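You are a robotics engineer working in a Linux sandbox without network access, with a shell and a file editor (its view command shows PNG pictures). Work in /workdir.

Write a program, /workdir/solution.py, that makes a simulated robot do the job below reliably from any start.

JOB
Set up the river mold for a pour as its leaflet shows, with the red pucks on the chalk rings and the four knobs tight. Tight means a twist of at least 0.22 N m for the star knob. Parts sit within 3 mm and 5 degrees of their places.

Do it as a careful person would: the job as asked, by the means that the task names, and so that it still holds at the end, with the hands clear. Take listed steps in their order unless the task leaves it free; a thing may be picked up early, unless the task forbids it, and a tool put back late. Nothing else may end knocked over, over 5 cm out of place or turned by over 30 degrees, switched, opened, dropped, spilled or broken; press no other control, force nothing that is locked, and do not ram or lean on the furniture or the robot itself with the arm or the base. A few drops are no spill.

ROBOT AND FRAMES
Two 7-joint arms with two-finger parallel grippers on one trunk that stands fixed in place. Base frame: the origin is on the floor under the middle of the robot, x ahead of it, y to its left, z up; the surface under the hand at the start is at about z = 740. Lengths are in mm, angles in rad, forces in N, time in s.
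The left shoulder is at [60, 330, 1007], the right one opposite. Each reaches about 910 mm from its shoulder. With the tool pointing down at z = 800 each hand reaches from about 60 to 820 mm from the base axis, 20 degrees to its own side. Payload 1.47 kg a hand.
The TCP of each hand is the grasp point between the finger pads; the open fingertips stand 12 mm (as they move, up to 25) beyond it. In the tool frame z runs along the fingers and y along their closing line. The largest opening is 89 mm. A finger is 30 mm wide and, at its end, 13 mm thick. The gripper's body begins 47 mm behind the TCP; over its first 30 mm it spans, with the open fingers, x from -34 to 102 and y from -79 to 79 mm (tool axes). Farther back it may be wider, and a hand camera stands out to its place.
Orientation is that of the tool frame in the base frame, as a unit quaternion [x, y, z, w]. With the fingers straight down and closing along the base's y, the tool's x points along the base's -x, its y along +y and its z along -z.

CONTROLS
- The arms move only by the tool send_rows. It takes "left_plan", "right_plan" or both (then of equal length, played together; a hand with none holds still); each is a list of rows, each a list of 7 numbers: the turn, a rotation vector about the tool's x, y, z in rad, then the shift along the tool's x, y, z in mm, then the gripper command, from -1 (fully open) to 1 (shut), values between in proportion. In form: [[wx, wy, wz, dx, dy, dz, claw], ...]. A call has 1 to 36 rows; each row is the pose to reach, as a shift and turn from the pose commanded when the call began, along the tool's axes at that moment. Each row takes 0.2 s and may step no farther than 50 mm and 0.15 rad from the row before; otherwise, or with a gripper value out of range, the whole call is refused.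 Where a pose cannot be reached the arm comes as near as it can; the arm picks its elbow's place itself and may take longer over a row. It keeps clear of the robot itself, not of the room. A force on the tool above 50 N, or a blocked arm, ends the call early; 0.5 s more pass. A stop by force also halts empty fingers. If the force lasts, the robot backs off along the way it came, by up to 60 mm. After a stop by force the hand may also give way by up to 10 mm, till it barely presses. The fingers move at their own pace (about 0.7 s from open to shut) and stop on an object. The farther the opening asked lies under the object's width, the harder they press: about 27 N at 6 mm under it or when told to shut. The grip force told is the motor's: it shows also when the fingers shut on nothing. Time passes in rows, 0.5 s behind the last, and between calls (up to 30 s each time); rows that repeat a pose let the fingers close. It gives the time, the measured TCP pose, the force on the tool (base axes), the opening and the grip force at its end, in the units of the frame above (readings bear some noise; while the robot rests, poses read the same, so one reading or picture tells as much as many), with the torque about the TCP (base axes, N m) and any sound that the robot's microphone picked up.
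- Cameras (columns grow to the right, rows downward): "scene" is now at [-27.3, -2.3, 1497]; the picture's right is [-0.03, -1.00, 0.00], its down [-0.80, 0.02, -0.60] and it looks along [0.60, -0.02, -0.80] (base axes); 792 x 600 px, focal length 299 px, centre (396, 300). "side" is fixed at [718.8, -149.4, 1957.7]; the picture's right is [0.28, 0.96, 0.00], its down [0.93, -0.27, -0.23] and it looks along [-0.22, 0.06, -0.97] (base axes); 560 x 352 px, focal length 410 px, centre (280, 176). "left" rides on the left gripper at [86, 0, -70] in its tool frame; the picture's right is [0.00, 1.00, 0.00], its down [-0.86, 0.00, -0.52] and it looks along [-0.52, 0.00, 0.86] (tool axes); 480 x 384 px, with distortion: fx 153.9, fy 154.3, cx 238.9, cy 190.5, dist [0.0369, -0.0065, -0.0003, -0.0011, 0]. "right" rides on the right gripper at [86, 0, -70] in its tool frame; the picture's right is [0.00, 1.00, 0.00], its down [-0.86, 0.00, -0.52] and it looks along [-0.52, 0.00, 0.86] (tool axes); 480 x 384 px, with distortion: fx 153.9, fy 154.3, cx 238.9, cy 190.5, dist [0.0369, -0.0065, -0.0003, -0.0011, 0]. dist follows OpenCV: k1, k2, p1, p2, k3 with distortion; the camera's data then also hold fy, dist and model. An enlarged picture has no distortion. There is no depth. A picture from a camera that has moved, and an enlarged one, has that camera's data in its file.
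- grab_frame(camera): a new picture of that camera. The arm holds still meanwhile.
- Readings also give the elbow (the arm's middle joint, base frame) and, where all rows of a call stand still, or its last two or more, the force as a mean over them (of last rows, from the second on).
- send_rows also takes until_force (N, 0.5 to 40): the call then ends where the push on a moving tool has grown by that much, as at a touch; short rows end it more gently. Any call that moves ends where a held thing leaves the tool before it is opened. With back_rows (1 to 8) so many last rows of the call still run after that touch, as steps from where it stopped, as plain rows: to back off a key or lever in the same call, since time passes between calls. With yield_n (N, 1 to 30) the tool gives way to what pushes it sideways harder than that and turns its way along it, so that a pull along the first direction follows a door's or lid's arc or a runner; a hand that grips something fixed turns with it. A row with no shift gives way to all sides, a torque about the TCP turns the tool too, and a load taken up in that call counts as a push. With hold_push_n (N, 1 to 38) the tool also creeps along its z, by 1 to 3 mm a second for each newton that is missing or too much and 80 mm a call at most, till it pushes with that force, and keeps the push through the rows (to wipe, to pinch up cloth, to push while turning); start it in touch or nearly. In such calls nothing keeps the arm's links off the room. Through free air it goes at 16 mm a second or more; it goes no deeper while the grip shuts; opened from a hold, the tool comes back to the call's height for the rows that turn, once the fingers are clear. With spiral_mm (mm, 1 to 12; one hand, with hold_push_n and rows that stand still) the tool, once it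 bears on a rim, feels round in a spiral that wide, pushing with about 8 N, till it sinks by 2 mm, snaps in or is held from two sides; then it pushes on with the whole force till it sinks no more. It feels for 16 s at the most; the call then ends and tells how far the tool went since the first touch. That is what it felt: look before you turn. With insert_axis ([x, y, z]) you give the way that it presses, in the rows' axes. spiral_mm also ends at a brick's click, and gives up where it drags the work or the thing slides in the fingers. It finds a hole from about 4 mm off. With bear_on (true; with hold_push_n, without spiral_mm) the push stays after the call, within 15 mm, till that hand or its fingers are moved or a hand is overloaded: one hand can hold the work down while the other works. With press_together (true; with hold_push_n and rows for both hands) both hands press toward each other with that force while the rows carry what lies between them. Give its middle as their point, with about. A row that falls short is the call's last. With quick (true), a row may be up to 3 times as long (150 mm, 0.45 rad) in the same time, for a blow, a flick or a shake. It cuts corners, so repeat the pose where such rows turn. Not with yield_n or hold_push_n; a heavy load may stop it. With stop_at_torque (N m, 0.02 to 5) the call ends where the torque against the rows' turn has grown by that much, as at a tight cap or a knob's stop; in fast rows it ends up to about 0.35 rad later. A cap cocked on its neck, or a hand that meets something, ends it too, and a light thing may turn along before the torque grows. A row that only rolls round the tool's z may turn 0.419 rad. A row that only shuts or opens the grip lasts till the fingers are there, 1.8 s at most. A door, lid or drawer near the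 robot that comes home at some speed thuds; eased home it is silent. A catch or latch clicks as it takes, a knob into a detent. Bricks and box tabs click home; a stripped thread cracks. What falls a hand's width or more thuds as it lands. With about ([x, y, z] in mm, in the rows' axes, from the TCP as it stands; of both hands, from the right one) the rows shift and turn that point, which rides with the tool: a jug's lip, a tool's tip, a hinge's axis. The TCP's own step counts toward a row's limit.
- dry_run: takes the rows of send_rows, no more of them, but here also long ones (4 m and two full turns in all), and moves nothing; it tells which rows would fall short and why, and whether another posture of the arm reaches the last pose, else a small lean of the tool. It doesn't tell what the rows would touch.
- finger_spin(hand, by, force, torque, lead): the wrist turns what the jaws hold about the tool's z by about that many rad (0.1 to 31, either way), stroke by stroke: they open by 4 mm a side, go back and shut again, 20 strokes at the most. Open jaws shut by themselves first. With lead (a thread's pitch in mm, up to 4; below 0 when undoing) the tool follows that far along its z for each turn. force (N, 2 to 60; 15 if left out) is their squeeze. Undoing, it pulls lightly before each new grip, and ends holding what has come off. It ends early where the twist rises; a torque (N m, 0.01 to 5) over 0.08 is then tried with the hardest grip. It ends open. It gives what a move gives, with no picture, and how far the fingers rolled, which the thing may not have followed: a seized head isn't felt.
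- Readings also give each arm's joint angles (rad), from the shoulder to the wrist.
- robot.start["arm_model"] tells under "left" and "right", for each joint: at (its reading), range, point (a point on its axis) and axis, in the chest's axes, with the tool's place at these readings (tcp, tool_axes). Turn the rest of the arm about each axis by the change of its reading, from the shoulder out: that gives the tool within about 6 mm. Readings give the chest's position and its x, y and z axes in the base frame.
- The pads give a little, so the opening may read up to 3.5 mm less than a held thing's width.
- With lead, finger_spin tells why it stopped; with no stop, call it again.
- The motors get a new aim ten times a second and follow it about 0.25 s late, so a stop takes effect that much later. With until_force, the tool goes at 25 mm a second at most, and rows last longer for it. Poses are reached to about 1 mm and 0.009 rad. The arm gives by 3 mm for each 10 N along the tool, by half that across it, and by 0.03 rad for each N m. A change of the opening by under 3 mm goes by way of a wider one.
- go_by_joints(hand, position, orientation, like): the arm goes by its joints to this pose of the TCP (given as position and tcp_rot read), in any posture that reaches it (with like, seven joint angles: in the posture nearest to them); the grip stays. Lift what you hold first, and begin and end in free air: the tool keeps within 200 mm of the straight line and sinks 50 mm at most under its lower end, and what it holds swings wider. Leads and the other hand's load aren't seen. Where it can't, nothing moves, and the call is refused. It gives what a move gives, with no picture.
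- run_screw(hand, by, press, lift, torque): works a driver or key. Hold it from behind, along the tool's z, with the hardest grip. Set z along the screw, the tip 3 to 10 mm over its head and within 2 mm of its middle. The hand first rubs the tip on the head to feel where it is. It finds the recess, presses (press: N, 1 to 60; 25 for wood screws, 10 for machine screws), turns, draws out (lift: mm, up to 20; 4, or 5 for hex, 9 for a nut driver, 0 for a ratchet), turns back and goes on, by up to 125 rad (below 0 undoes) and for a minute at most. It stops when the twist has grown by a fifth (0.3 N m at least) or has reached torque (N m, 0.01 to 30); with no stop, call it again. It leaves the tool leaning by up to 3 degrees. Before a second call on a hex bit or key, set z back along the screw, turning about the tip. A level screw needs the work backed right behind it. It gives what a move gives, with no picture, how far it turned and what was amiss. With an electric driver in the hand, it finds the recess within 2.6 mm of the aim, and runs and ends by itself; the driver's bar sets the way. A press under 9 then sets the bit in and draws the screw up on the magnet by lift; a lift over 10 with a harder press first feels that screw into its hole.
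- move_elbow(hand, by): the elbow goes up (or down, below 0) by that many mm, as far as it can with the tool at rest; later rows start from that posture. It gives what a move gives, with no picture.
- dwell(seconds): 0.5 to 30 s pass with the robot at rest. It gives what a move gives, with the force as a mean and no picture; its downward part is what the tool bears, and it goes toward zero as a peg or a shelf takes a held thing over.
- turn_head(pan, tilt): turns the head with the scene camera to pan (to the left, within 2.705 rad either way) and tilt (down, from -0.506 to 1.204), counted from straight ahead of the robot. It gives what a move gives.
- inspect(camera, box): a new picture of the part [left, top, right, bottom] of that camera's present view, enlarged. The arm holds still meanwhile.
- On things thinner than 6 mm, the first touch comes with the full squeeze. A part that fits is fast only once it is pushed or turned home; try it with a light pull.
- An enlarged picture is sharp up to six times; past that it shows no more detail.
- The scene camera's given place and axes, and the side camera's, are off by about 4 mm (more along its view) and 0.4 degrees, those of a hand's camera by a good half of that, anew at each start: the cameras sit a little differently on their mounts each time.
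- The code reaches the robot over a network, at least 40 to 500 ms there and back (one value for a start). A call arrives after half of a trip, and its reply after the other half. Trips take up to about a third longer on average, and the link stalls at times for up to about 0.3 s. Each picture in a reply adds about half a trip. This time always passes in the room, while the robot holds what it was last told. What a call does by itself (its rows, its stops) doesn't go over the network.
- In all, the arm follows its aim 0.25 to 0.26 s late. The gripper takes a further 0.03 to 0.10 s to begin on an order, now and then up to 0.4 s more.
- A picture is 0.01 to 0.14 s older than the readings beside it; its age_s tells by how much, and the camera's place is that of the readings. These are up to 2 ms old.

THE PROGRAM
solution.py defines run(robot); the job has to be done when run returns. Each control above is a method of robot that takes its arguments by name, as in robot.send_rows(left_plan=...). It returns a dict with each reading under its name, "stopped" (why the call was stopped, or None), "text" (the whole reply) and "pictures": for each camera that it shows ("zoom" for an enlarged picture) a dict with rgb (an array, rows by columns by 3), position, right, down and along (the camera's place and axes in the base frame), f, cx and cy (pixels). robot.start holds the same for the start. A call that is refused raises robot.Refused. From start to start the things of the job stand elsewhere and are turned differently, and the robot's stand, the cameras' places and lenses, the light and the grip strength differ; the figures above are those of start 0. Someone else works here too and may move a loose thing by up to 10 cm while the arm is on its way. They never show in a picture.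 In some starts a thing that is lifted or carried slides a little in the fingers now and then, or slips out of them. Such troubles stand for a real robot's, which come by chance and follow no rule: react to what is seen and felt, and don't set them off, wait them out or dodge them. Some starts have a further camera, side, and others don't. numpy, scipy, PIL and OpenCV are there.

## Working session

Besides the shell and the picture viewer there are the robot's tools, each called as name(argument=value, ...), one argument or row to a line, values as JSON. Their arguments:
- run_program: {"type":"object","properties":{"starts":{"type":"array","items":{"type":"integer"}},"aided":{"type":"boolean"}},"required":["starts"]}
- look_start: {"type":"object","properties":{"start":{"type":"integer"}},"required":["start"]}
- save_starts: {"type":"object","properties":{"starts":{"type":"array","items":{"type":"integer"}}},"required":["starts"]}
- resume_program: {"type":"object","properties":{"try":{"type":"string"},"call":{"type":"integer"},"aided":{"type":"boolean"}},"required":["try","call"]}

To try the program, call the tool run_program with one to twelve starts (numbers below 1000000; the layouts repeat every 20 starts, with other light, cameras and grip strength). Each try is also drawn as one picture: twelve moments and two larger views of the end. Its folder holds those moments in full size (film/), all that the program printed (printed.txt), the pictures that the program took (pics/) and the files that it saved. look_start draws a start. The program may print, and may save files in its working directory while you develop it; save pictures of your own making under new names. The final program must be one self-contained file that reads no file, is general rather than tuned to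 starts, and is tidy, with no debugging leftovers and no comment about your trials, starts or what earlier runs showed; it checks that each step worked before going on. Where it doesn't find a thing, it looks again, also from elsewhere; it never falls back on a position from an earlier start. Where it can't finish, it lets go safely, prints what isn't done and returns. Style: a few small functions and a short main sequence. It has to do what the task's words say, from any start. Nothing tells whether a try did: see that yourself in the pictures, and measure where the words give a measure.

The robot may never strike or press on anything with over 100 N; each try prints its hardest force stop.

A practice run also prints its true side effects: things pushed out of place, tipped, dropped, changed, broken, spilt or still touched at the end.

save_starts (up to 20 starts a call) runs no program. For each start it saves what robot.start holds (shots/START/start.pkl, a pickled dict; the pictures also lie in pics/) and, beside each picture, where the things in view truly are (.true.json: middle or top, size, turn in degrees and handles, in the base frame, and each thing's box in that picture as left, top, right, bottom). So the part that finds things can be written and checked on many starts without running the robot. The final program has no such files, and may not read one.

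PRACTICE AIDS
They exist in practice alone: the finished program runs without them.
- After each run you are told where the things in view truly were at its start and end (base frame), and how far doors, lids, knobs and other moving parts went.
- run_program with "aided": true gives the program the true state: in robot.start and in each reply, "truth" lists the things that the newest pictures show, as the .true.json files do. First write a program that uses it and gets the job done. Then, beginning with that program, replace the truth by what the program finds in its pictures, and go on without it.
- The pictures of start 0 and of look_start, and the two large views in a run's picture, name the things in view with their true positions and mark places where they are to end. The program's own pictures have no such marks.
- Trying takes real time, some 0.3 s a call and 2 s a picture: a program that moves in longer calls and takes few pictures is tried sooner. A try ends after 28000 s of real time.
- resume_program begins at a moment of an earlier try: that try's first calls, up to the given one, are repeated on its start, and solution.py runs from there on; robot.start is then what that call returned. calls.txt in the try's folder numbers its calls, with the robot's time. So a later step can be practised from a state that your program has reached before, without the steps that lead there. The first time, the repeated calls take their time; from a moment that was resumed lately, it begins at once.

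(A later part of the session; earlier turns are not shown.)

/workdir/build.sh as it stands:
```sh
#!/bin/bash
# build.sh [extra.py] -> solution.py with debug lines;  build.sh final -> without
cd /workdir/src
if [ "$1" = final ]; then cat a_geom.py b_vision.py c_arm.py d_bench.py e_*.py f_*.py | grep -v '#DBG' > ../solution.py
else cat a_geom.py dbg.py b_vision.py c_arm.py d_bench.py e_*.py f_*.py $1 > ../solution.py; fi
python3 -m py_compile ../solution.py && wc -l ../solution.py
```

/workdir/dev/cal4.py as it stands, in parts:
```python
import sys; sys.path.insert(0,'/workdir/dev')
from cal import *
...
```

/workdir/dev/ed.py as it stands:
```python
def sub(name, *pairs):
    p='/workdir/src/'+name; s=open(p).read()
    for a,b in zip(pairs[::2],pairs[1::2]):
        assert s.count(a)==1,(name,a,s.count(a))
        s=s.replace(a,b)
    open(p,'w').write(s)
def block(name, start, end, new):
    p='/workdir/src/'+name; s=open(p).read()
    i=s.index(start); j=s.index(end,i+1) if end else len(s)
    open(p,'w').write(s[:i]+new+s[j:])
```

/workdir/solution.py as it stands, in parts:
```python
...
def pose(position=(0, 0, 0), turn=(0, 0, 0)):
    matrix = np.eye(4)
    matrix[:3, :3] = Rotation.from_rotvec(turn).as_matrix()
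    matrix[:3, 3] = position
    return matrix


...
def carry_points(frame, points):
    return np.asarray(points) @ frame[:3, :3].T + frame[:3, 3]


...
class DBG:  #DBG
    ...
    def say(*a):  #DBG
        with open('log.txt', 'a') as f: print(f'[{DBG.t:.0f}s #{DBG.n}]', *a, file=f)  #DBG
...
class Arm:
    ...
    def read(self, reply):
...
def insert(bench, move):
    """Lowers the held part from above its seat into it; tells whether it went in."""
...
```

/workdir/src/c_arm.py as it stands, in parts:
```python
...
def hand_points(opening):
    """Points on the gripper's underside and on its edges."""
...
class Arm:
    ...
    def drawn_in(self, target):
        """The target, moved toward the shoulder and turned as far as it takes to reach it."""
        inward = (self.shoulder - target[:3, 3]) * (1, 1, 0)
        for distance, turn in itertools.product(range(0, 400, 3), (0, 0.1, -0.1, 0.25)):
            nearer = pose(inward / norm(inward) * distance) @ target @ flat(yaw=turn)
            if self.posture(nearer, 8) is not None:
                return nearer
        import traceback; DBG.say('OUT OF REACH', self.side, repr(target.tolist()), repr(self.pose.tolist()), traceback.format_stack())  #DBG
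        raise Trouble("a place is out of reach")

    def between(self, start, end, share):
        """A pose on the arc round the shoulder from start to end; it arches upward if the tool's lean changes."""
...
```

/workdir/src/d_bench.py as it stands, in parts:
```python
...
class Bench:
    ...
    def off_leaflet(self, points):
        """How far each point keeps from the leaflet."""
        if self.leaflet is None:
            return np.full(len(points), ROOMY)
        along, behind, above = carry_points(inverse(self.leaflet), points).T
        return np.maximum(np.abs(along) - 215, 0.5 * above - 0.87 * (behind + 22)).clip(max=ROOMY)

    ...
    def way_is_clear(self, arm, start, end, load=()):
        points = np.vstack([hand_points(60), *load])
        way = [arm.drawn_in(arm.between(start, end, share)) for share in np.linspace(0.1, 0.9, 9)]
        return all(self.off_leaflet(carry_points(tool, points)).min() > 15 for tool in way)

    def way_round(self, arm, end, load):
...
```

```bash
cd /workdir; python3 - <<'E'
import sys; sys.path.insert(0,'/workdir/dev')
from ed import *
sub('d_bench.py', '''        points = np.vstack([hand_points(60), *load])
        way = [arm.drawn_in(arm.between(start, end, share)) for share in np.linspace(0.1, 0.9, 9)]
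        return all(self.off_leaflet(carry_points(tool, points)).min() > 15 for tool in way)
''', '''        """Whether the arm can swing from start to end, and keeps off the leaflet."""
        points = np.vstack([hand_points(60), *load])
        try:
            way = [arm.drawn_in(arm.between(start, end, share)) for share in np.linspace(0.1, 0.9, 9)]
        except Trouble:
            return False
        return all(self.off_leaflet(carry_points(tool, points)).min() > 15 for tool in way)
''')
sub('c_arm.py', '''        import traceback; DBG.say('OUT OF REACH', self.side, repr(target.tolist()), repr(self.pose.tolist()), traceback.format_stack())  #DBG
''', '')
E
./build.sh final; awk 'length>120' solution.py | head; grep -n "DBG\|print(" solution.py; python3 -m pyflakes solution.py 2>&1 | head; cat src/b_vision.py
```

```text
1758 ../solution.py
1721:        print(f"Trying again with a {shape.name}: {trouble}.")
1745:            print(f"Not done: {shape.name}, {undone} of {count} not in place.")
1756:        print(f"Stopped: {trouble}.")
python3.13: No module named pyflakes

# ---------------------------------------------------------------- seeing

class Picture:
    """An enlarged (undistorted) picture; frame is its camera's pose, with x right, y down and z along."""

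    def __init__(self, data, mount=np.eye(4), white=(210, 210, 210)):
        self.given, self.arm_solids = np.eye(4), []
        self.given[:3, :3] = Rotation.from_matrix(np.c_[data["right"], data["down"], data["along"]]).as_matrix()
        self.given[:3, 3] = data["position"]
        self.frame = self.given @ mount
        self.f, self.centre = data["f"], np.array([data["cx"], data["cy"]], float)
        self.size = np.array(data["rgb"].shape[1::-1])
        self.image = cv2.GaussianBlur(data["rgb"].astype(np.float32), (0, 0), 0.8) / np.float32(white)

    def project(self, points):
        local = carry_points(inverse(self.frame), points)
        return self.centre + self.f * local[..., :2] / np.maximum(local[..., 2:], 1e-3)

    def holds(self, pixels, margin=3):
        return ((pixels > margin) & (pixels < self.size - margin)).all(axis=-1)

    def colours(self, pixels):
        pixels = np.clip(pixels - 0.5, -9, 9999).astype(np.float32)
        return cv2.remap(self.image, pixels[..., 0], pixels[..., 1], cv2.INTER_LINEAR, borderMode=cv2.BORDER_REPLICATE)

    def sees(self, points, solids):
        """Which points lie in the picture with none of the solids before them."""
        seen = self.holds(self.project(points))
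        for frame, half in (*solids, *self.arm_solids):
            into = inverse(frame)
            start = carry_points(into, points)
            ray = carry_points(into, self.frame[:3, 3]) - start + 1e-9
            first, second = (-half - start) / ray, (half - start) / ray
            enters = np.maximum(np.minimum(first, second).max(axis=1), 1.5 / norm(ray))
            leaves = np.maximum(first, second).min(axis=1)
            seen &= (enters > leaves) | (leaves > 1)
        return seen


def edge_profiles(shape, frame, pictures, solids, reach):
    """For each visible edge point: how a step of the frame moves it across its edge (in pixels), the
    contrast found across that edge, and the size of a pixel there."""
    slopes, profiles, pixel_sizes = [np.zeros((0, 6))], [np.zeros((0, 2 * reach + 1))], [np.zeros(0)]
    for picture in pictures:
        eye = carry_points(inverse(frame), picture.frame[:3, 3])
        keep = shape.shown_from(eye) & picture.sees(carry_points(frame, shape.points), solids)
        if not keep.any():
            continue
        points = shape.points[keep]
        pixels = picture.project(carry_points(frame, points))
        along = picture.project(carry_points(frame, points + 0.1 * shape.ways[keep])) - pixels
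        along /= norm(along)[:, None] + 1e-9
        across = along[:, ::-1] * (1, -1)
        moved = [picture.project(carry_points(nudged(frame, step), points)) for step in np.eye(6) * 1e-4]
        slopes.append(((np.array(moved) - pixels) * across).sum(axis=2).T / 1e-4)
        line = pixels[:, None] + across[:, None] * np.arange(-reach - 1, reach + 2)[:, None]
        colours = sum(picture.colours(line + k * along[:, None]) for k in (-1.5, 0, 1.5)) / 3
        profiles.append(norm(colours[:, 2:] - colours[:, :-2]) / np.sqrt(norm(colours[:, 1:-1]) + 0.1))
        pixel_sizes.append(norm(points - eye) / picture.f)
    return np.vstack(slopes), np.vstack(profiles), np.concatenate(pixel_sizes)


def edge_peaks(profiles):
    """The strength (0 to 1) of the edges in contrast profiles, and where exactly they lie."""
    left, middle, right = profiles[:, :-2], profiles[:, 1:-1], profiles[:, 2:]
    is_peak = (middle >= left) & (middle > right) & (middle > 0.015)
    shift = 0.5 * (left - right) / np.minimum(left - 2 * middle + right, -1e-9)
    return is_peak * middle / (middle + 0.08), np.arange(middle.shape[1]) - middle.shape[1] // 2 + shift * is_peak


def best_step(slopes, strength, spread):
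    """The step within the spread that puts the most edge points on edges, searched coarse to fine."""
    best, width = np.zeros(6), 2.0 * spread
    gain = np.sqrt((slopes ** 2).mean(axis=0))
    rows, middle = np.arange(len(slopes)), strength.shape[1] // 2
    for _ in range(3):
        axes = np.argsort(-width * gain)[:3]
        counts = np.zeros(6, int)
        counts[axes] = np.minimum(np.ceil(width * gain)[axes], 7)
        pitch = width / np.maximum(counts, 1)
        steps = best + np.array(list(itertools.product(*[range(-n, n + 1) for n in counts]))) * pitch
        soft = strength.copy()
        tolerance = max(1, round(0.7 * (pitch * gain).max()))
        for _ in range(tolerance):
            beside = np.maximum(np.roll(soft, 1, axis=1), np.roll(soft, -1, axis=1))
            soft = np.maximum(soft, beside * 0.6 ** (1 / tolerance))
        columns = np.clip(np.rint(steps @ slopes.T).astype(int) + middle, 0, 2 * middle)
        score = soft[rows, columns].mean(axis=1) - 0.004 * ((steps / spread) ** 2).sum(axis=1)
        best, width = steps[score.argmax()], np.where(counts > 0, 1.5 * pitch, width)
        if (width * gain).max() < 2:
            break
    return best


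def fit(shape, guess, spread, pictures, solids=()):
    """The pose near the guess at which the shape's edges match the pictures, and the share that does.
    The spread tells, for each of the frame's shifts and turns, how far off the guess may be."""
    spread, frame = np.array(spread, float), guess
    slopes = edge_profiles(shape, frame, pictures, solids, 1)[0]
    if len(slopes) < 10:
        return guess, 0.0
    reach = int(min(2.5 * np.percentile(norm(slopes * spread), 90) + 4, 150))
    slopes, profiles, _ = edge_profiles(shape, frame, pictures, solids, reach)
    frame = nudged(frame, best_step(slopes, edge_peaks(profiles)[0], spread))
    for window in (2.5, 1.5, 1.0, 0.8):
        slopes, profiles, pixel_sizes = edge_profiles(shape, frame, pictures, solids, 8)
        if len(slopes) < 10:
            return guess, 0.0
        strength, places = edge_peaks(profiles)
        scale = window * np.maximum(1, 0.3 / pixel_sizes)[:, None]
        weights = strength / (1 + (places / scale) ** 2) ** 2
        rows, chosen = np.arange(len(slopes)), weights.argmax(axis=1)
        weights, misses = weights[rows, chosen], places[rows, chosen]
        trusted = slopes.T * weights * np.minimum(1, pixel_sizes / 0.5) ** 2
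        pull = trusted @ misses + offset(frame, guess) / spread ** 2
        frame = nudged(frame, np.linalg.solve(trusted @ slopes + np.diag(spread ** -2), pull))
    telling = slopes[:, :2] ** 2 * pixel_sizes[:, None] ** 2 + 0.01
    return frame, (np.minimum(weights / 0.3, 1) @ telling / telling.sum(axis=0)).prod() ** 0.5


def fit_plate(guess, pictures):
    """Fits the base plate from several starts, since its many parallel edges can be taken for each other."""
    starts = [flat(x, y, z) @ guess for x in (0, -11, 11) for y, z in ((0, 0), (-11, 0), (11, 0), (0, -10), (0, 10))]
    fits = [fit(PLATE, start, (4, 4, 4, 0.005, 0.005, 0.015), pictures) for start in starts]
    return fit(PLATE, max(fits, key=lambda entry: entry[1])[0], (1.5, 1.5, 1.5, 0.005, 0.005, 0.005), pictures)


def colour_match(colour, colours, shading=0.35):
    """From 0 to 1: how like the colour the colours are."""
    ratio = np.log((colours + 0.08) / (colour + 0.08))
    shade = ratio.mean(axis=-1)
    return np.exp(-(shade / shading) ** 2 - (norm(ratio - shade[..., None]) / 0.3) ** 2)


def top_colours(shape, frame, pictures, solids=()):
    rim, ways = along_outline(shape.outline, 8)
    points = carry_points(frame, np.c_[rim + 4.5 * ways[:, ::-1] * (-1, 1), np.zeros(len(rim))])
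    return np.vstack([p.colours(p.project(points)[None])[0][p.sees(points, solids)] for p in pictures])


def plan_view(pictures, area, z, pitch):
    """The pictures laid out on the plane at height z, with x down the rows and y along the columns."""
    x, y = np.meshgrid(np.arange(*area[0], pitch), np.arange(*area[1], pitch), indexing="ij")
    points = np.stack([x, y, np.full_like(x, z)], axis=-1)
    view, best = np.zeros(points.shape, np.float32), np.full(x.shape, -np.inf)
    for picture in pictures:
        pixels = picture.project(points)
        depth = np.minimum(pixels, picture.size - pixels).min(axis=-1)
        view[depth > best] = picture.colours(pixels)[depth > best]
        best = np.maximum(best, depth)
    return view


def candidates(shape, pictures, area, z):
    """Level poses with the top at height z at which the shape's outline and colour show best."""
    pitch = 2.0 if shape.half.max() > 30 else 1.0
    size = int(norm(shape.half) / pitch) + 2
    area = np.array(area, float) + np.array([-size, size]) * pitch
    view = plan_view(pictures, area, z, pitch)
    relief = cv2.GaussianBlur(view @ shape.stands_out, (0, 0), 0.7)
    slope = np.stack(np.gradient(relief), axis=-1)
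    slope = cv2.GaussianBlur(slope / (norm(slope)[..., None] + 0.04), (0, 0), 0.7)
    features = np.dstack([slope, colour_match(shape.colours[0], view)]).astype(np.float32)
    rim, ways = along_outline(shape.outline, pitch)
    inward = ways[:, ::-1] * (-1, 1)
    period = PI if shape is LONG_WALL else shape.period
    scores, yaws = 0.0, 0.0
    for yaw in np.arange(0, period or 1e-3, 2.5 * pitch / norm(shape.half)):
        turn = flat(yaw=yaw)[:2, :2]
        template = np.zeros((2 * size + 1, 2 * size + 1, 3), np.float32)
        for depth, values in ((0, np.c_[inward @ turn.T, np.zeros(len(rim))]), (4.5, (0, 0, 0.4))):
            cells = np.rint((rim + depth * inward) @ turn.T / pitch).astype(int) + size
            np.add.at(template, tuple(cells.T), np.divide(values, len(rim)))
        score = cv2.matchTemplate(features, template, cv2.TM_CCORR)
        scores, yaws = np.maximum(scores, score), np.where(score > scores, yaw, yaws)
    tops = np.argwhere((scores == cv2.dilate(scores, np.ones((11, 11)))) & (scores > 0.4))
    tops = sorted(map(tuple, tops), key=lambda cell: -scores[cell])
    return [flat(*(area[:, 0] + (np.array(cell) + size) * pitch), z, yaws[cell]) for cell in tops]


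def spot_contrast(shape, frame, pictures, solids):
    """How much the shape's notches, holes or rings stand out from its top."""
    points = carry_points(frame, np.c_[shape.spots, np.zeros(len(shape.spots))])
    spots = np.vstack([p.colours(p.project(points)[None])[0][p.sees(points, solids)] for p in pictures])
    top = top_colours(shape, frame, pictures, solids)
    return norm(spots - np.median(top, axis=0)).mean() if len(spots) and len(top) else 0.0


def telltales(shape, frame, pictures, solids):
    """From 0 to 0.3: how clearly the marks show that tell a part's top from its bottom."""
    if shape is KNOB:
        hub = carry_points(frame, np.c_[circle(5), np.full(24, -16)])
        return 0.3 * np.mean([colour_match(shape.colours[1], p.colours(p.project(hub)[None]), 0.8) for p in pictures])
    return 0 if shape in TWO_FACED else min(spot_contrast(shape, frame, pictures, [*solids, shape.solid(frame)]), 0.3)


def likeness(shape, frame, share, pictures, solids):
    """From 0 to 1: how sure it is that the shape lies there, by its edges and its colour."""
    colours = top_colours(shape, frame, pictures, solids)
    return share * np.minimum(colour_match(shape.colours[0], colours) / 0.4, 1).mean() if len(colours) else 0.0


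def settle(shape, guess, pictures, solids, play=2.5):
    """The pose of a part that has slid by about the play from the guess, and the share of its edges that fit."""
    upward = np.abs(guess[2, :3])
    turn = 0.8 * play / norm(shape.half) if shape.period or upward[2] < 0.9 else 0
    spread = np.r_[np.maximum(play * np.sqrt(np.abs(1 - upward ** 2)), 0.4), np.maximum(turn * upward, 0.003)]
    frame, share = fit(shape, guess, spread, pictures, solids)
    settled = flat(yaw=yaw_of(frame @ inverse(guess))) @ guess
    settled[:2, 3] = frame[:2, 3]
    return settled, share


# ---------------------------------------------------------------- finding a part in any pose

def clue_maps(shape, picture, things, pixel_size):
    """What a picture shows that no known thing explains: its edges, as vectors with twice their angle, and
    where the shape's colours stand out."""
    image = cv2.medianBlur(picture.image, 5)
    slope = cv2.Sobel(image, -1, 1, 0) + 1j * cv2.Sobel(image, -1, 0, 1)
    slope = np.sqrt((slope ** 2).sum(axis=2) / 16 / (norm(image) + 0.1))
    ridge = cv2.Canny(np.int16(2000 * slope.real), np.int16(2000 * slope.imag), 30, 50, L2gradient=True)
    tint = np.minimum(np.max([colour_match(shade * colour, image, 0.4) for colour in shape.colours
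                              for shade in (1.8, 1, 0.5)], axis=0) / 0.5, 1)
    red, green, blue = np.moveaxis(np.log(image + 0.08), -1, 0)
    is_table = np.minimum(green - np.maximum(red, blue), 0.3 - np.abs(red - blue))
    tint *= np.interp(is_table, (0.04, 0.1), (1, 0)).astype(np.float32)
    tint = (tint - cv2.GaussianBlur(tint, (0, 0), 30 / pixel_size)).clip(-0.3, 0.5) * 2 - 0.5 * (1 - tint)
    for thing in things:
        edges = thing.shape.edges[thing.shape.shown_from(carry_points(inverse(thing.frame), picture.frame[:3, 3]))]
        ends = [picture.project(carry_points(thing.frame, edges[:, :3] + s * edges[:, 3:6])) for s in (-3, 3)]
        ends = np.stack(ends, axis=1).clip(-9999, 9999).astype(np.int32)
        cv2.polylines(ridge, ends, False, 0, 4)
        if colour_match(thing.shape.colours[0], shape.colours[0]) > 0.3:
            cv2.fillConvexPoly(tint, cv2.convexHull(ends.reshape(-1, 2)), 0)
    edges = (ridge > 0) * slope ** 2 / (np.abs(slope) + 1e-6) / (np.abs(slope) + 0.05)
    return np.dstack([edges.real, edges.imag, tint]).astype(np.float32)


def pose_scores(shape, middles, turns, picture, clues, samples):
    """How well the shape matches a picture's clues, for many poses of its middle at once."""
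    axes = (turns.as_matrix().transpose(0, 2, 1) @ picture.frame[:3, :3]).astype(np.float32)
    origins = carry_points(inverse(picture.frame), middles).astype(np.float32)[:, None]
    eyes = -(axes * origins).sum(axis=2)

    def clues_at(points):
        local = np.float32(points - shape.middle[:3, 3]) @ axes + origins
        rays = local[..., :2] / np.maximum(local[..., 2:], 1)
        return rays, cv2.remap(clues, np.float32(picture.f * rays + picture.centre - 0.5), None, cv2.INTER_LINEAR)

    chosen, skin = samples
    rays, found = clues_at(shape.points[chosen])
    ways = np.float32(shape.ways[chosen]) @ axes
    x, y = np.moveaxis(ways[..., :2] - rays * ways[..., 2:], -1, 0)
    agreement = (found[..., 0] * (y * y - x * x) - found[..., 1] * 2 * x * y) / (x * x + y * y + 1e-6)
    shown = shape.shown_from(eyes + shape.middle[:3, 3], chosen)
    facing = np.maximum(eyes / norm(eyes)[:, None] @ skin[:, 3:].T, 0)
    outline = (agreement.clip(-0.1, 0.8) * shown).sum(axis=1) / (shown.sum(axis=1) + 1)
    return outline + (clues_at(skin[:, :3])[1][..., 2] * facing).mean(axis=1) / np.sqrt(facing.mean(axis=1) + 0.01)


def resting_turns(shape, count, chance):
    """Random turns, most of them with a face or a side down."""
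    rolls = np.where(chance.random(count) < 0.7, chance.integers(4, size=count), 4 * chance.random(count)) * PI / 2
    pitches = chance.normal(size=count) * chance.choice([0.02, 15 / shape.half[0] if shape.is_long else 0.1], count)
    return Rotation.from_euler("xyz", np.c_[rolls, pitches, chance.uniform(0, 2 * PI, count)])


def random_rests(shape, site, radius, count, chance):
    """Middles and turns in which the shape may have come to rest near the site."""
    turns = resting_turns(shape, count, chance)
    lowest = np.abs(turns.as_matrix()[:, 2]) @ np.r_[shape.half, shape.height / 2]
    heights = TABLE + lowest + chance.choice([0, 0, 0, 19, 19, 40, 57, 75], count) * chance.uniform(0.6, 1.2, count)
    return np.c_[site + chance.uniform(-radius, radius, (count, 2)), heights], turns


def best_apart(shape, scores, middles, turns, by_turn):
    """The indices of the poses, best first, that are the best of their neighbourhood."""
    order = np.argsort(-scores)[:20000]
    axes = turns[order].as_matrix() * by_turn
    cells = np.rint(np.c_[middles[order] / max(15, shape.half[0] / 3), axes[:, :, 2], axes[:, :, 1] * shape.is_long])
    return order[np.sort(np.unique(cells, axis=0, return_index=True)[1])]


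def varied(shape, middles, turns, size, chance, count=12000):
    """Many poses near the given ones, and these too. Some copies of a small part get a new turn altogether."""
    parents, is_copy = np.arange(count) % len(middles), np.arange(count) >= len(middles)
    steps = chance.normal(size=(count, 6)) * (size * chance.random(count) * is_copy)[:, None]
    middles = middles[parents] + turns[parents].apply(steps[:, :3] * (1 + 3 * shape.is_long, 1, 1))
    turns = turns[parents] * Rotation.from_rotvec(1.5 * steps[:, 3:] / shape.levers)
    anew = is_copy & (chance.random(count) < 0.4 * (not shape.is_long))
    quaternions = np.where(anew[:, None], resting_turns(shape, count, chance).as_quat(), turns.as_quat())
    return middles, Rotation.from_quat(quaternions)


def hunt(shape, pictures, things, can_rest, site, radius):
    """Scores and poses, near the site, in which the shape matches the pictures however it lies. Many random
    poses are scored on blurred clues; the best are varied while the blur shrinks."""
    chance = np.random.default_rng(0)
    pixel_sizes = [norm(picture.frame[:3, 3] - (*site, TABLE)) / picture.f for picture in pictures]
    clues = [clue_maps(shape, picture, things, size) for picture, size in zip(pictures, pixel_sizes)]
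    middles, turns = random_rests(shape, site, radius, 150000, chance)
    for blur in np.array([6, 5, 4, 3, 3, 2, 2, 1.5, 1, 1]) ** (1 if shape.is_long else 0.8):
        count = 64 if blur > 3 else 128
        samples = chance.permutation(len(shape.points))[:count], chance.permutation(shape.skin)[:count]
        scores = np.where(can_rest(shape, middles), 0.0, -3.0)
        for picture, clue, sigma in zip(pictures, clues, np.maximum(blur / np.array(pixel_sizes), 0.8)):
            blurred = cv2.GaussianBlur(clue, (0, 0), sigma) * np.float32([2.5 * sigma, 2.5 * sigma, 1])
            for batch in np.array_split(np.arange(len(middles)), len(middles) // 5000):
                scores[batch] += pose_scores(shape, middles[batch], turns[batch], picture, blurred, samples)
        best = best_apart(shape, scores, middles, turns, shape.is_long or radius < 100 or blur < 2)[:int(50 * blur)]
        found = [(scores[i] / len(pictures), pose(middles[i], turns[i].as_rotvec()) @ inverse(shape.middle))
                 for i in best[:8]]
        middles, turns = varied(shape, middles[best], turns[best], blur, chance)
    return found


def at_rest(shape, frame):
    """The pose, top up if both faces are alike, made level if it nearly is, and put on the table if it is near."""
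    middle = (shape.flipped(frame) if shape in TWO_FACED and frame[2, 2] < 0 else frame) @ shape.middle
    upward = max(np.vstack([np.eye(3), -np.eye(3)]), key=lambda axis: axis @ middle[2, :3])
    turn = np.cross(upward, middle[2, :3])
    frame = middle @ pose(turn=turn * (norm(turn * shape.levers) < 3)) @ inverse(shape.middle)
    gap = carry_points(frame, shape.points)[:, 2].min() - TABLE
    return raised(frame, -gap * (gap < 4))
```

```bash
cd /workdir; python3 - <<'E'
import ast,re,collections
s=open('solution.py').read(); t=ast.parse(s)
names=collections.Counter(re.findall(r'[A-Za-z_]\w*',s))
defs=set()
for n in ast.walk(t):
    if isinstance(n,(ast.FunctionDef,ast.ClassDef)): defs.add(n.name)
    if isinstance(n,ast.Name) and isinstance(n.ctx,ast.Store): defs.add(n.id)
    if isinstance(n,ast.Attribute) and isinstance(n.ctx,ast.Store): defs.add(n.attr)
    if isinstance(n,ast.arg): defs.add(n.arg)
    if isinstance(n,ast.alias): defs.add((n.asname or n.name))
print([d for d in defs if names[d]<2])
# unused locals
for f in ast.walk(t):
    if isinstance(f,ast.FunctionDef):
        st={n.id for n in ast.walk(f) if isinstance(n,ast.Name) and isinstance(n.ctx,ast.Store)}|{a.arg for a in f.args.args}
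        ld={n.id for n in ast.walk(f) if isinstance(n,ast.Name) and isinstance(n.ctx,ast.Load)}
        u=st-ld-{'_','self'}
        if u: print(f.name,u)
E
grep -n "#" solution.py | head -20; cp solution.py dev/final_A.py; md5sum solution.py
```

```text
['run']
tighten {'bench'}
27:# ---------------------------------------------------------------- poses
89:# ---------------------------------------------------------------- the kit
237:# ---------------------------------------------------------------- seeing
450:# ---------------------------------------------------------------- finding a part in any pose
563:# ---------------------------------------------------------------- the robot
739:# ---------------------------------------------------------------- the bench
1066:# ---------------------------------------------------------------- choosing a move
1439:# ---------------------------------------------------------------- handling a part
1652:# ---------------------------------------------------------------- the job
36a0fd0f34ead7e064c70885c6b1b341  solution.py
```

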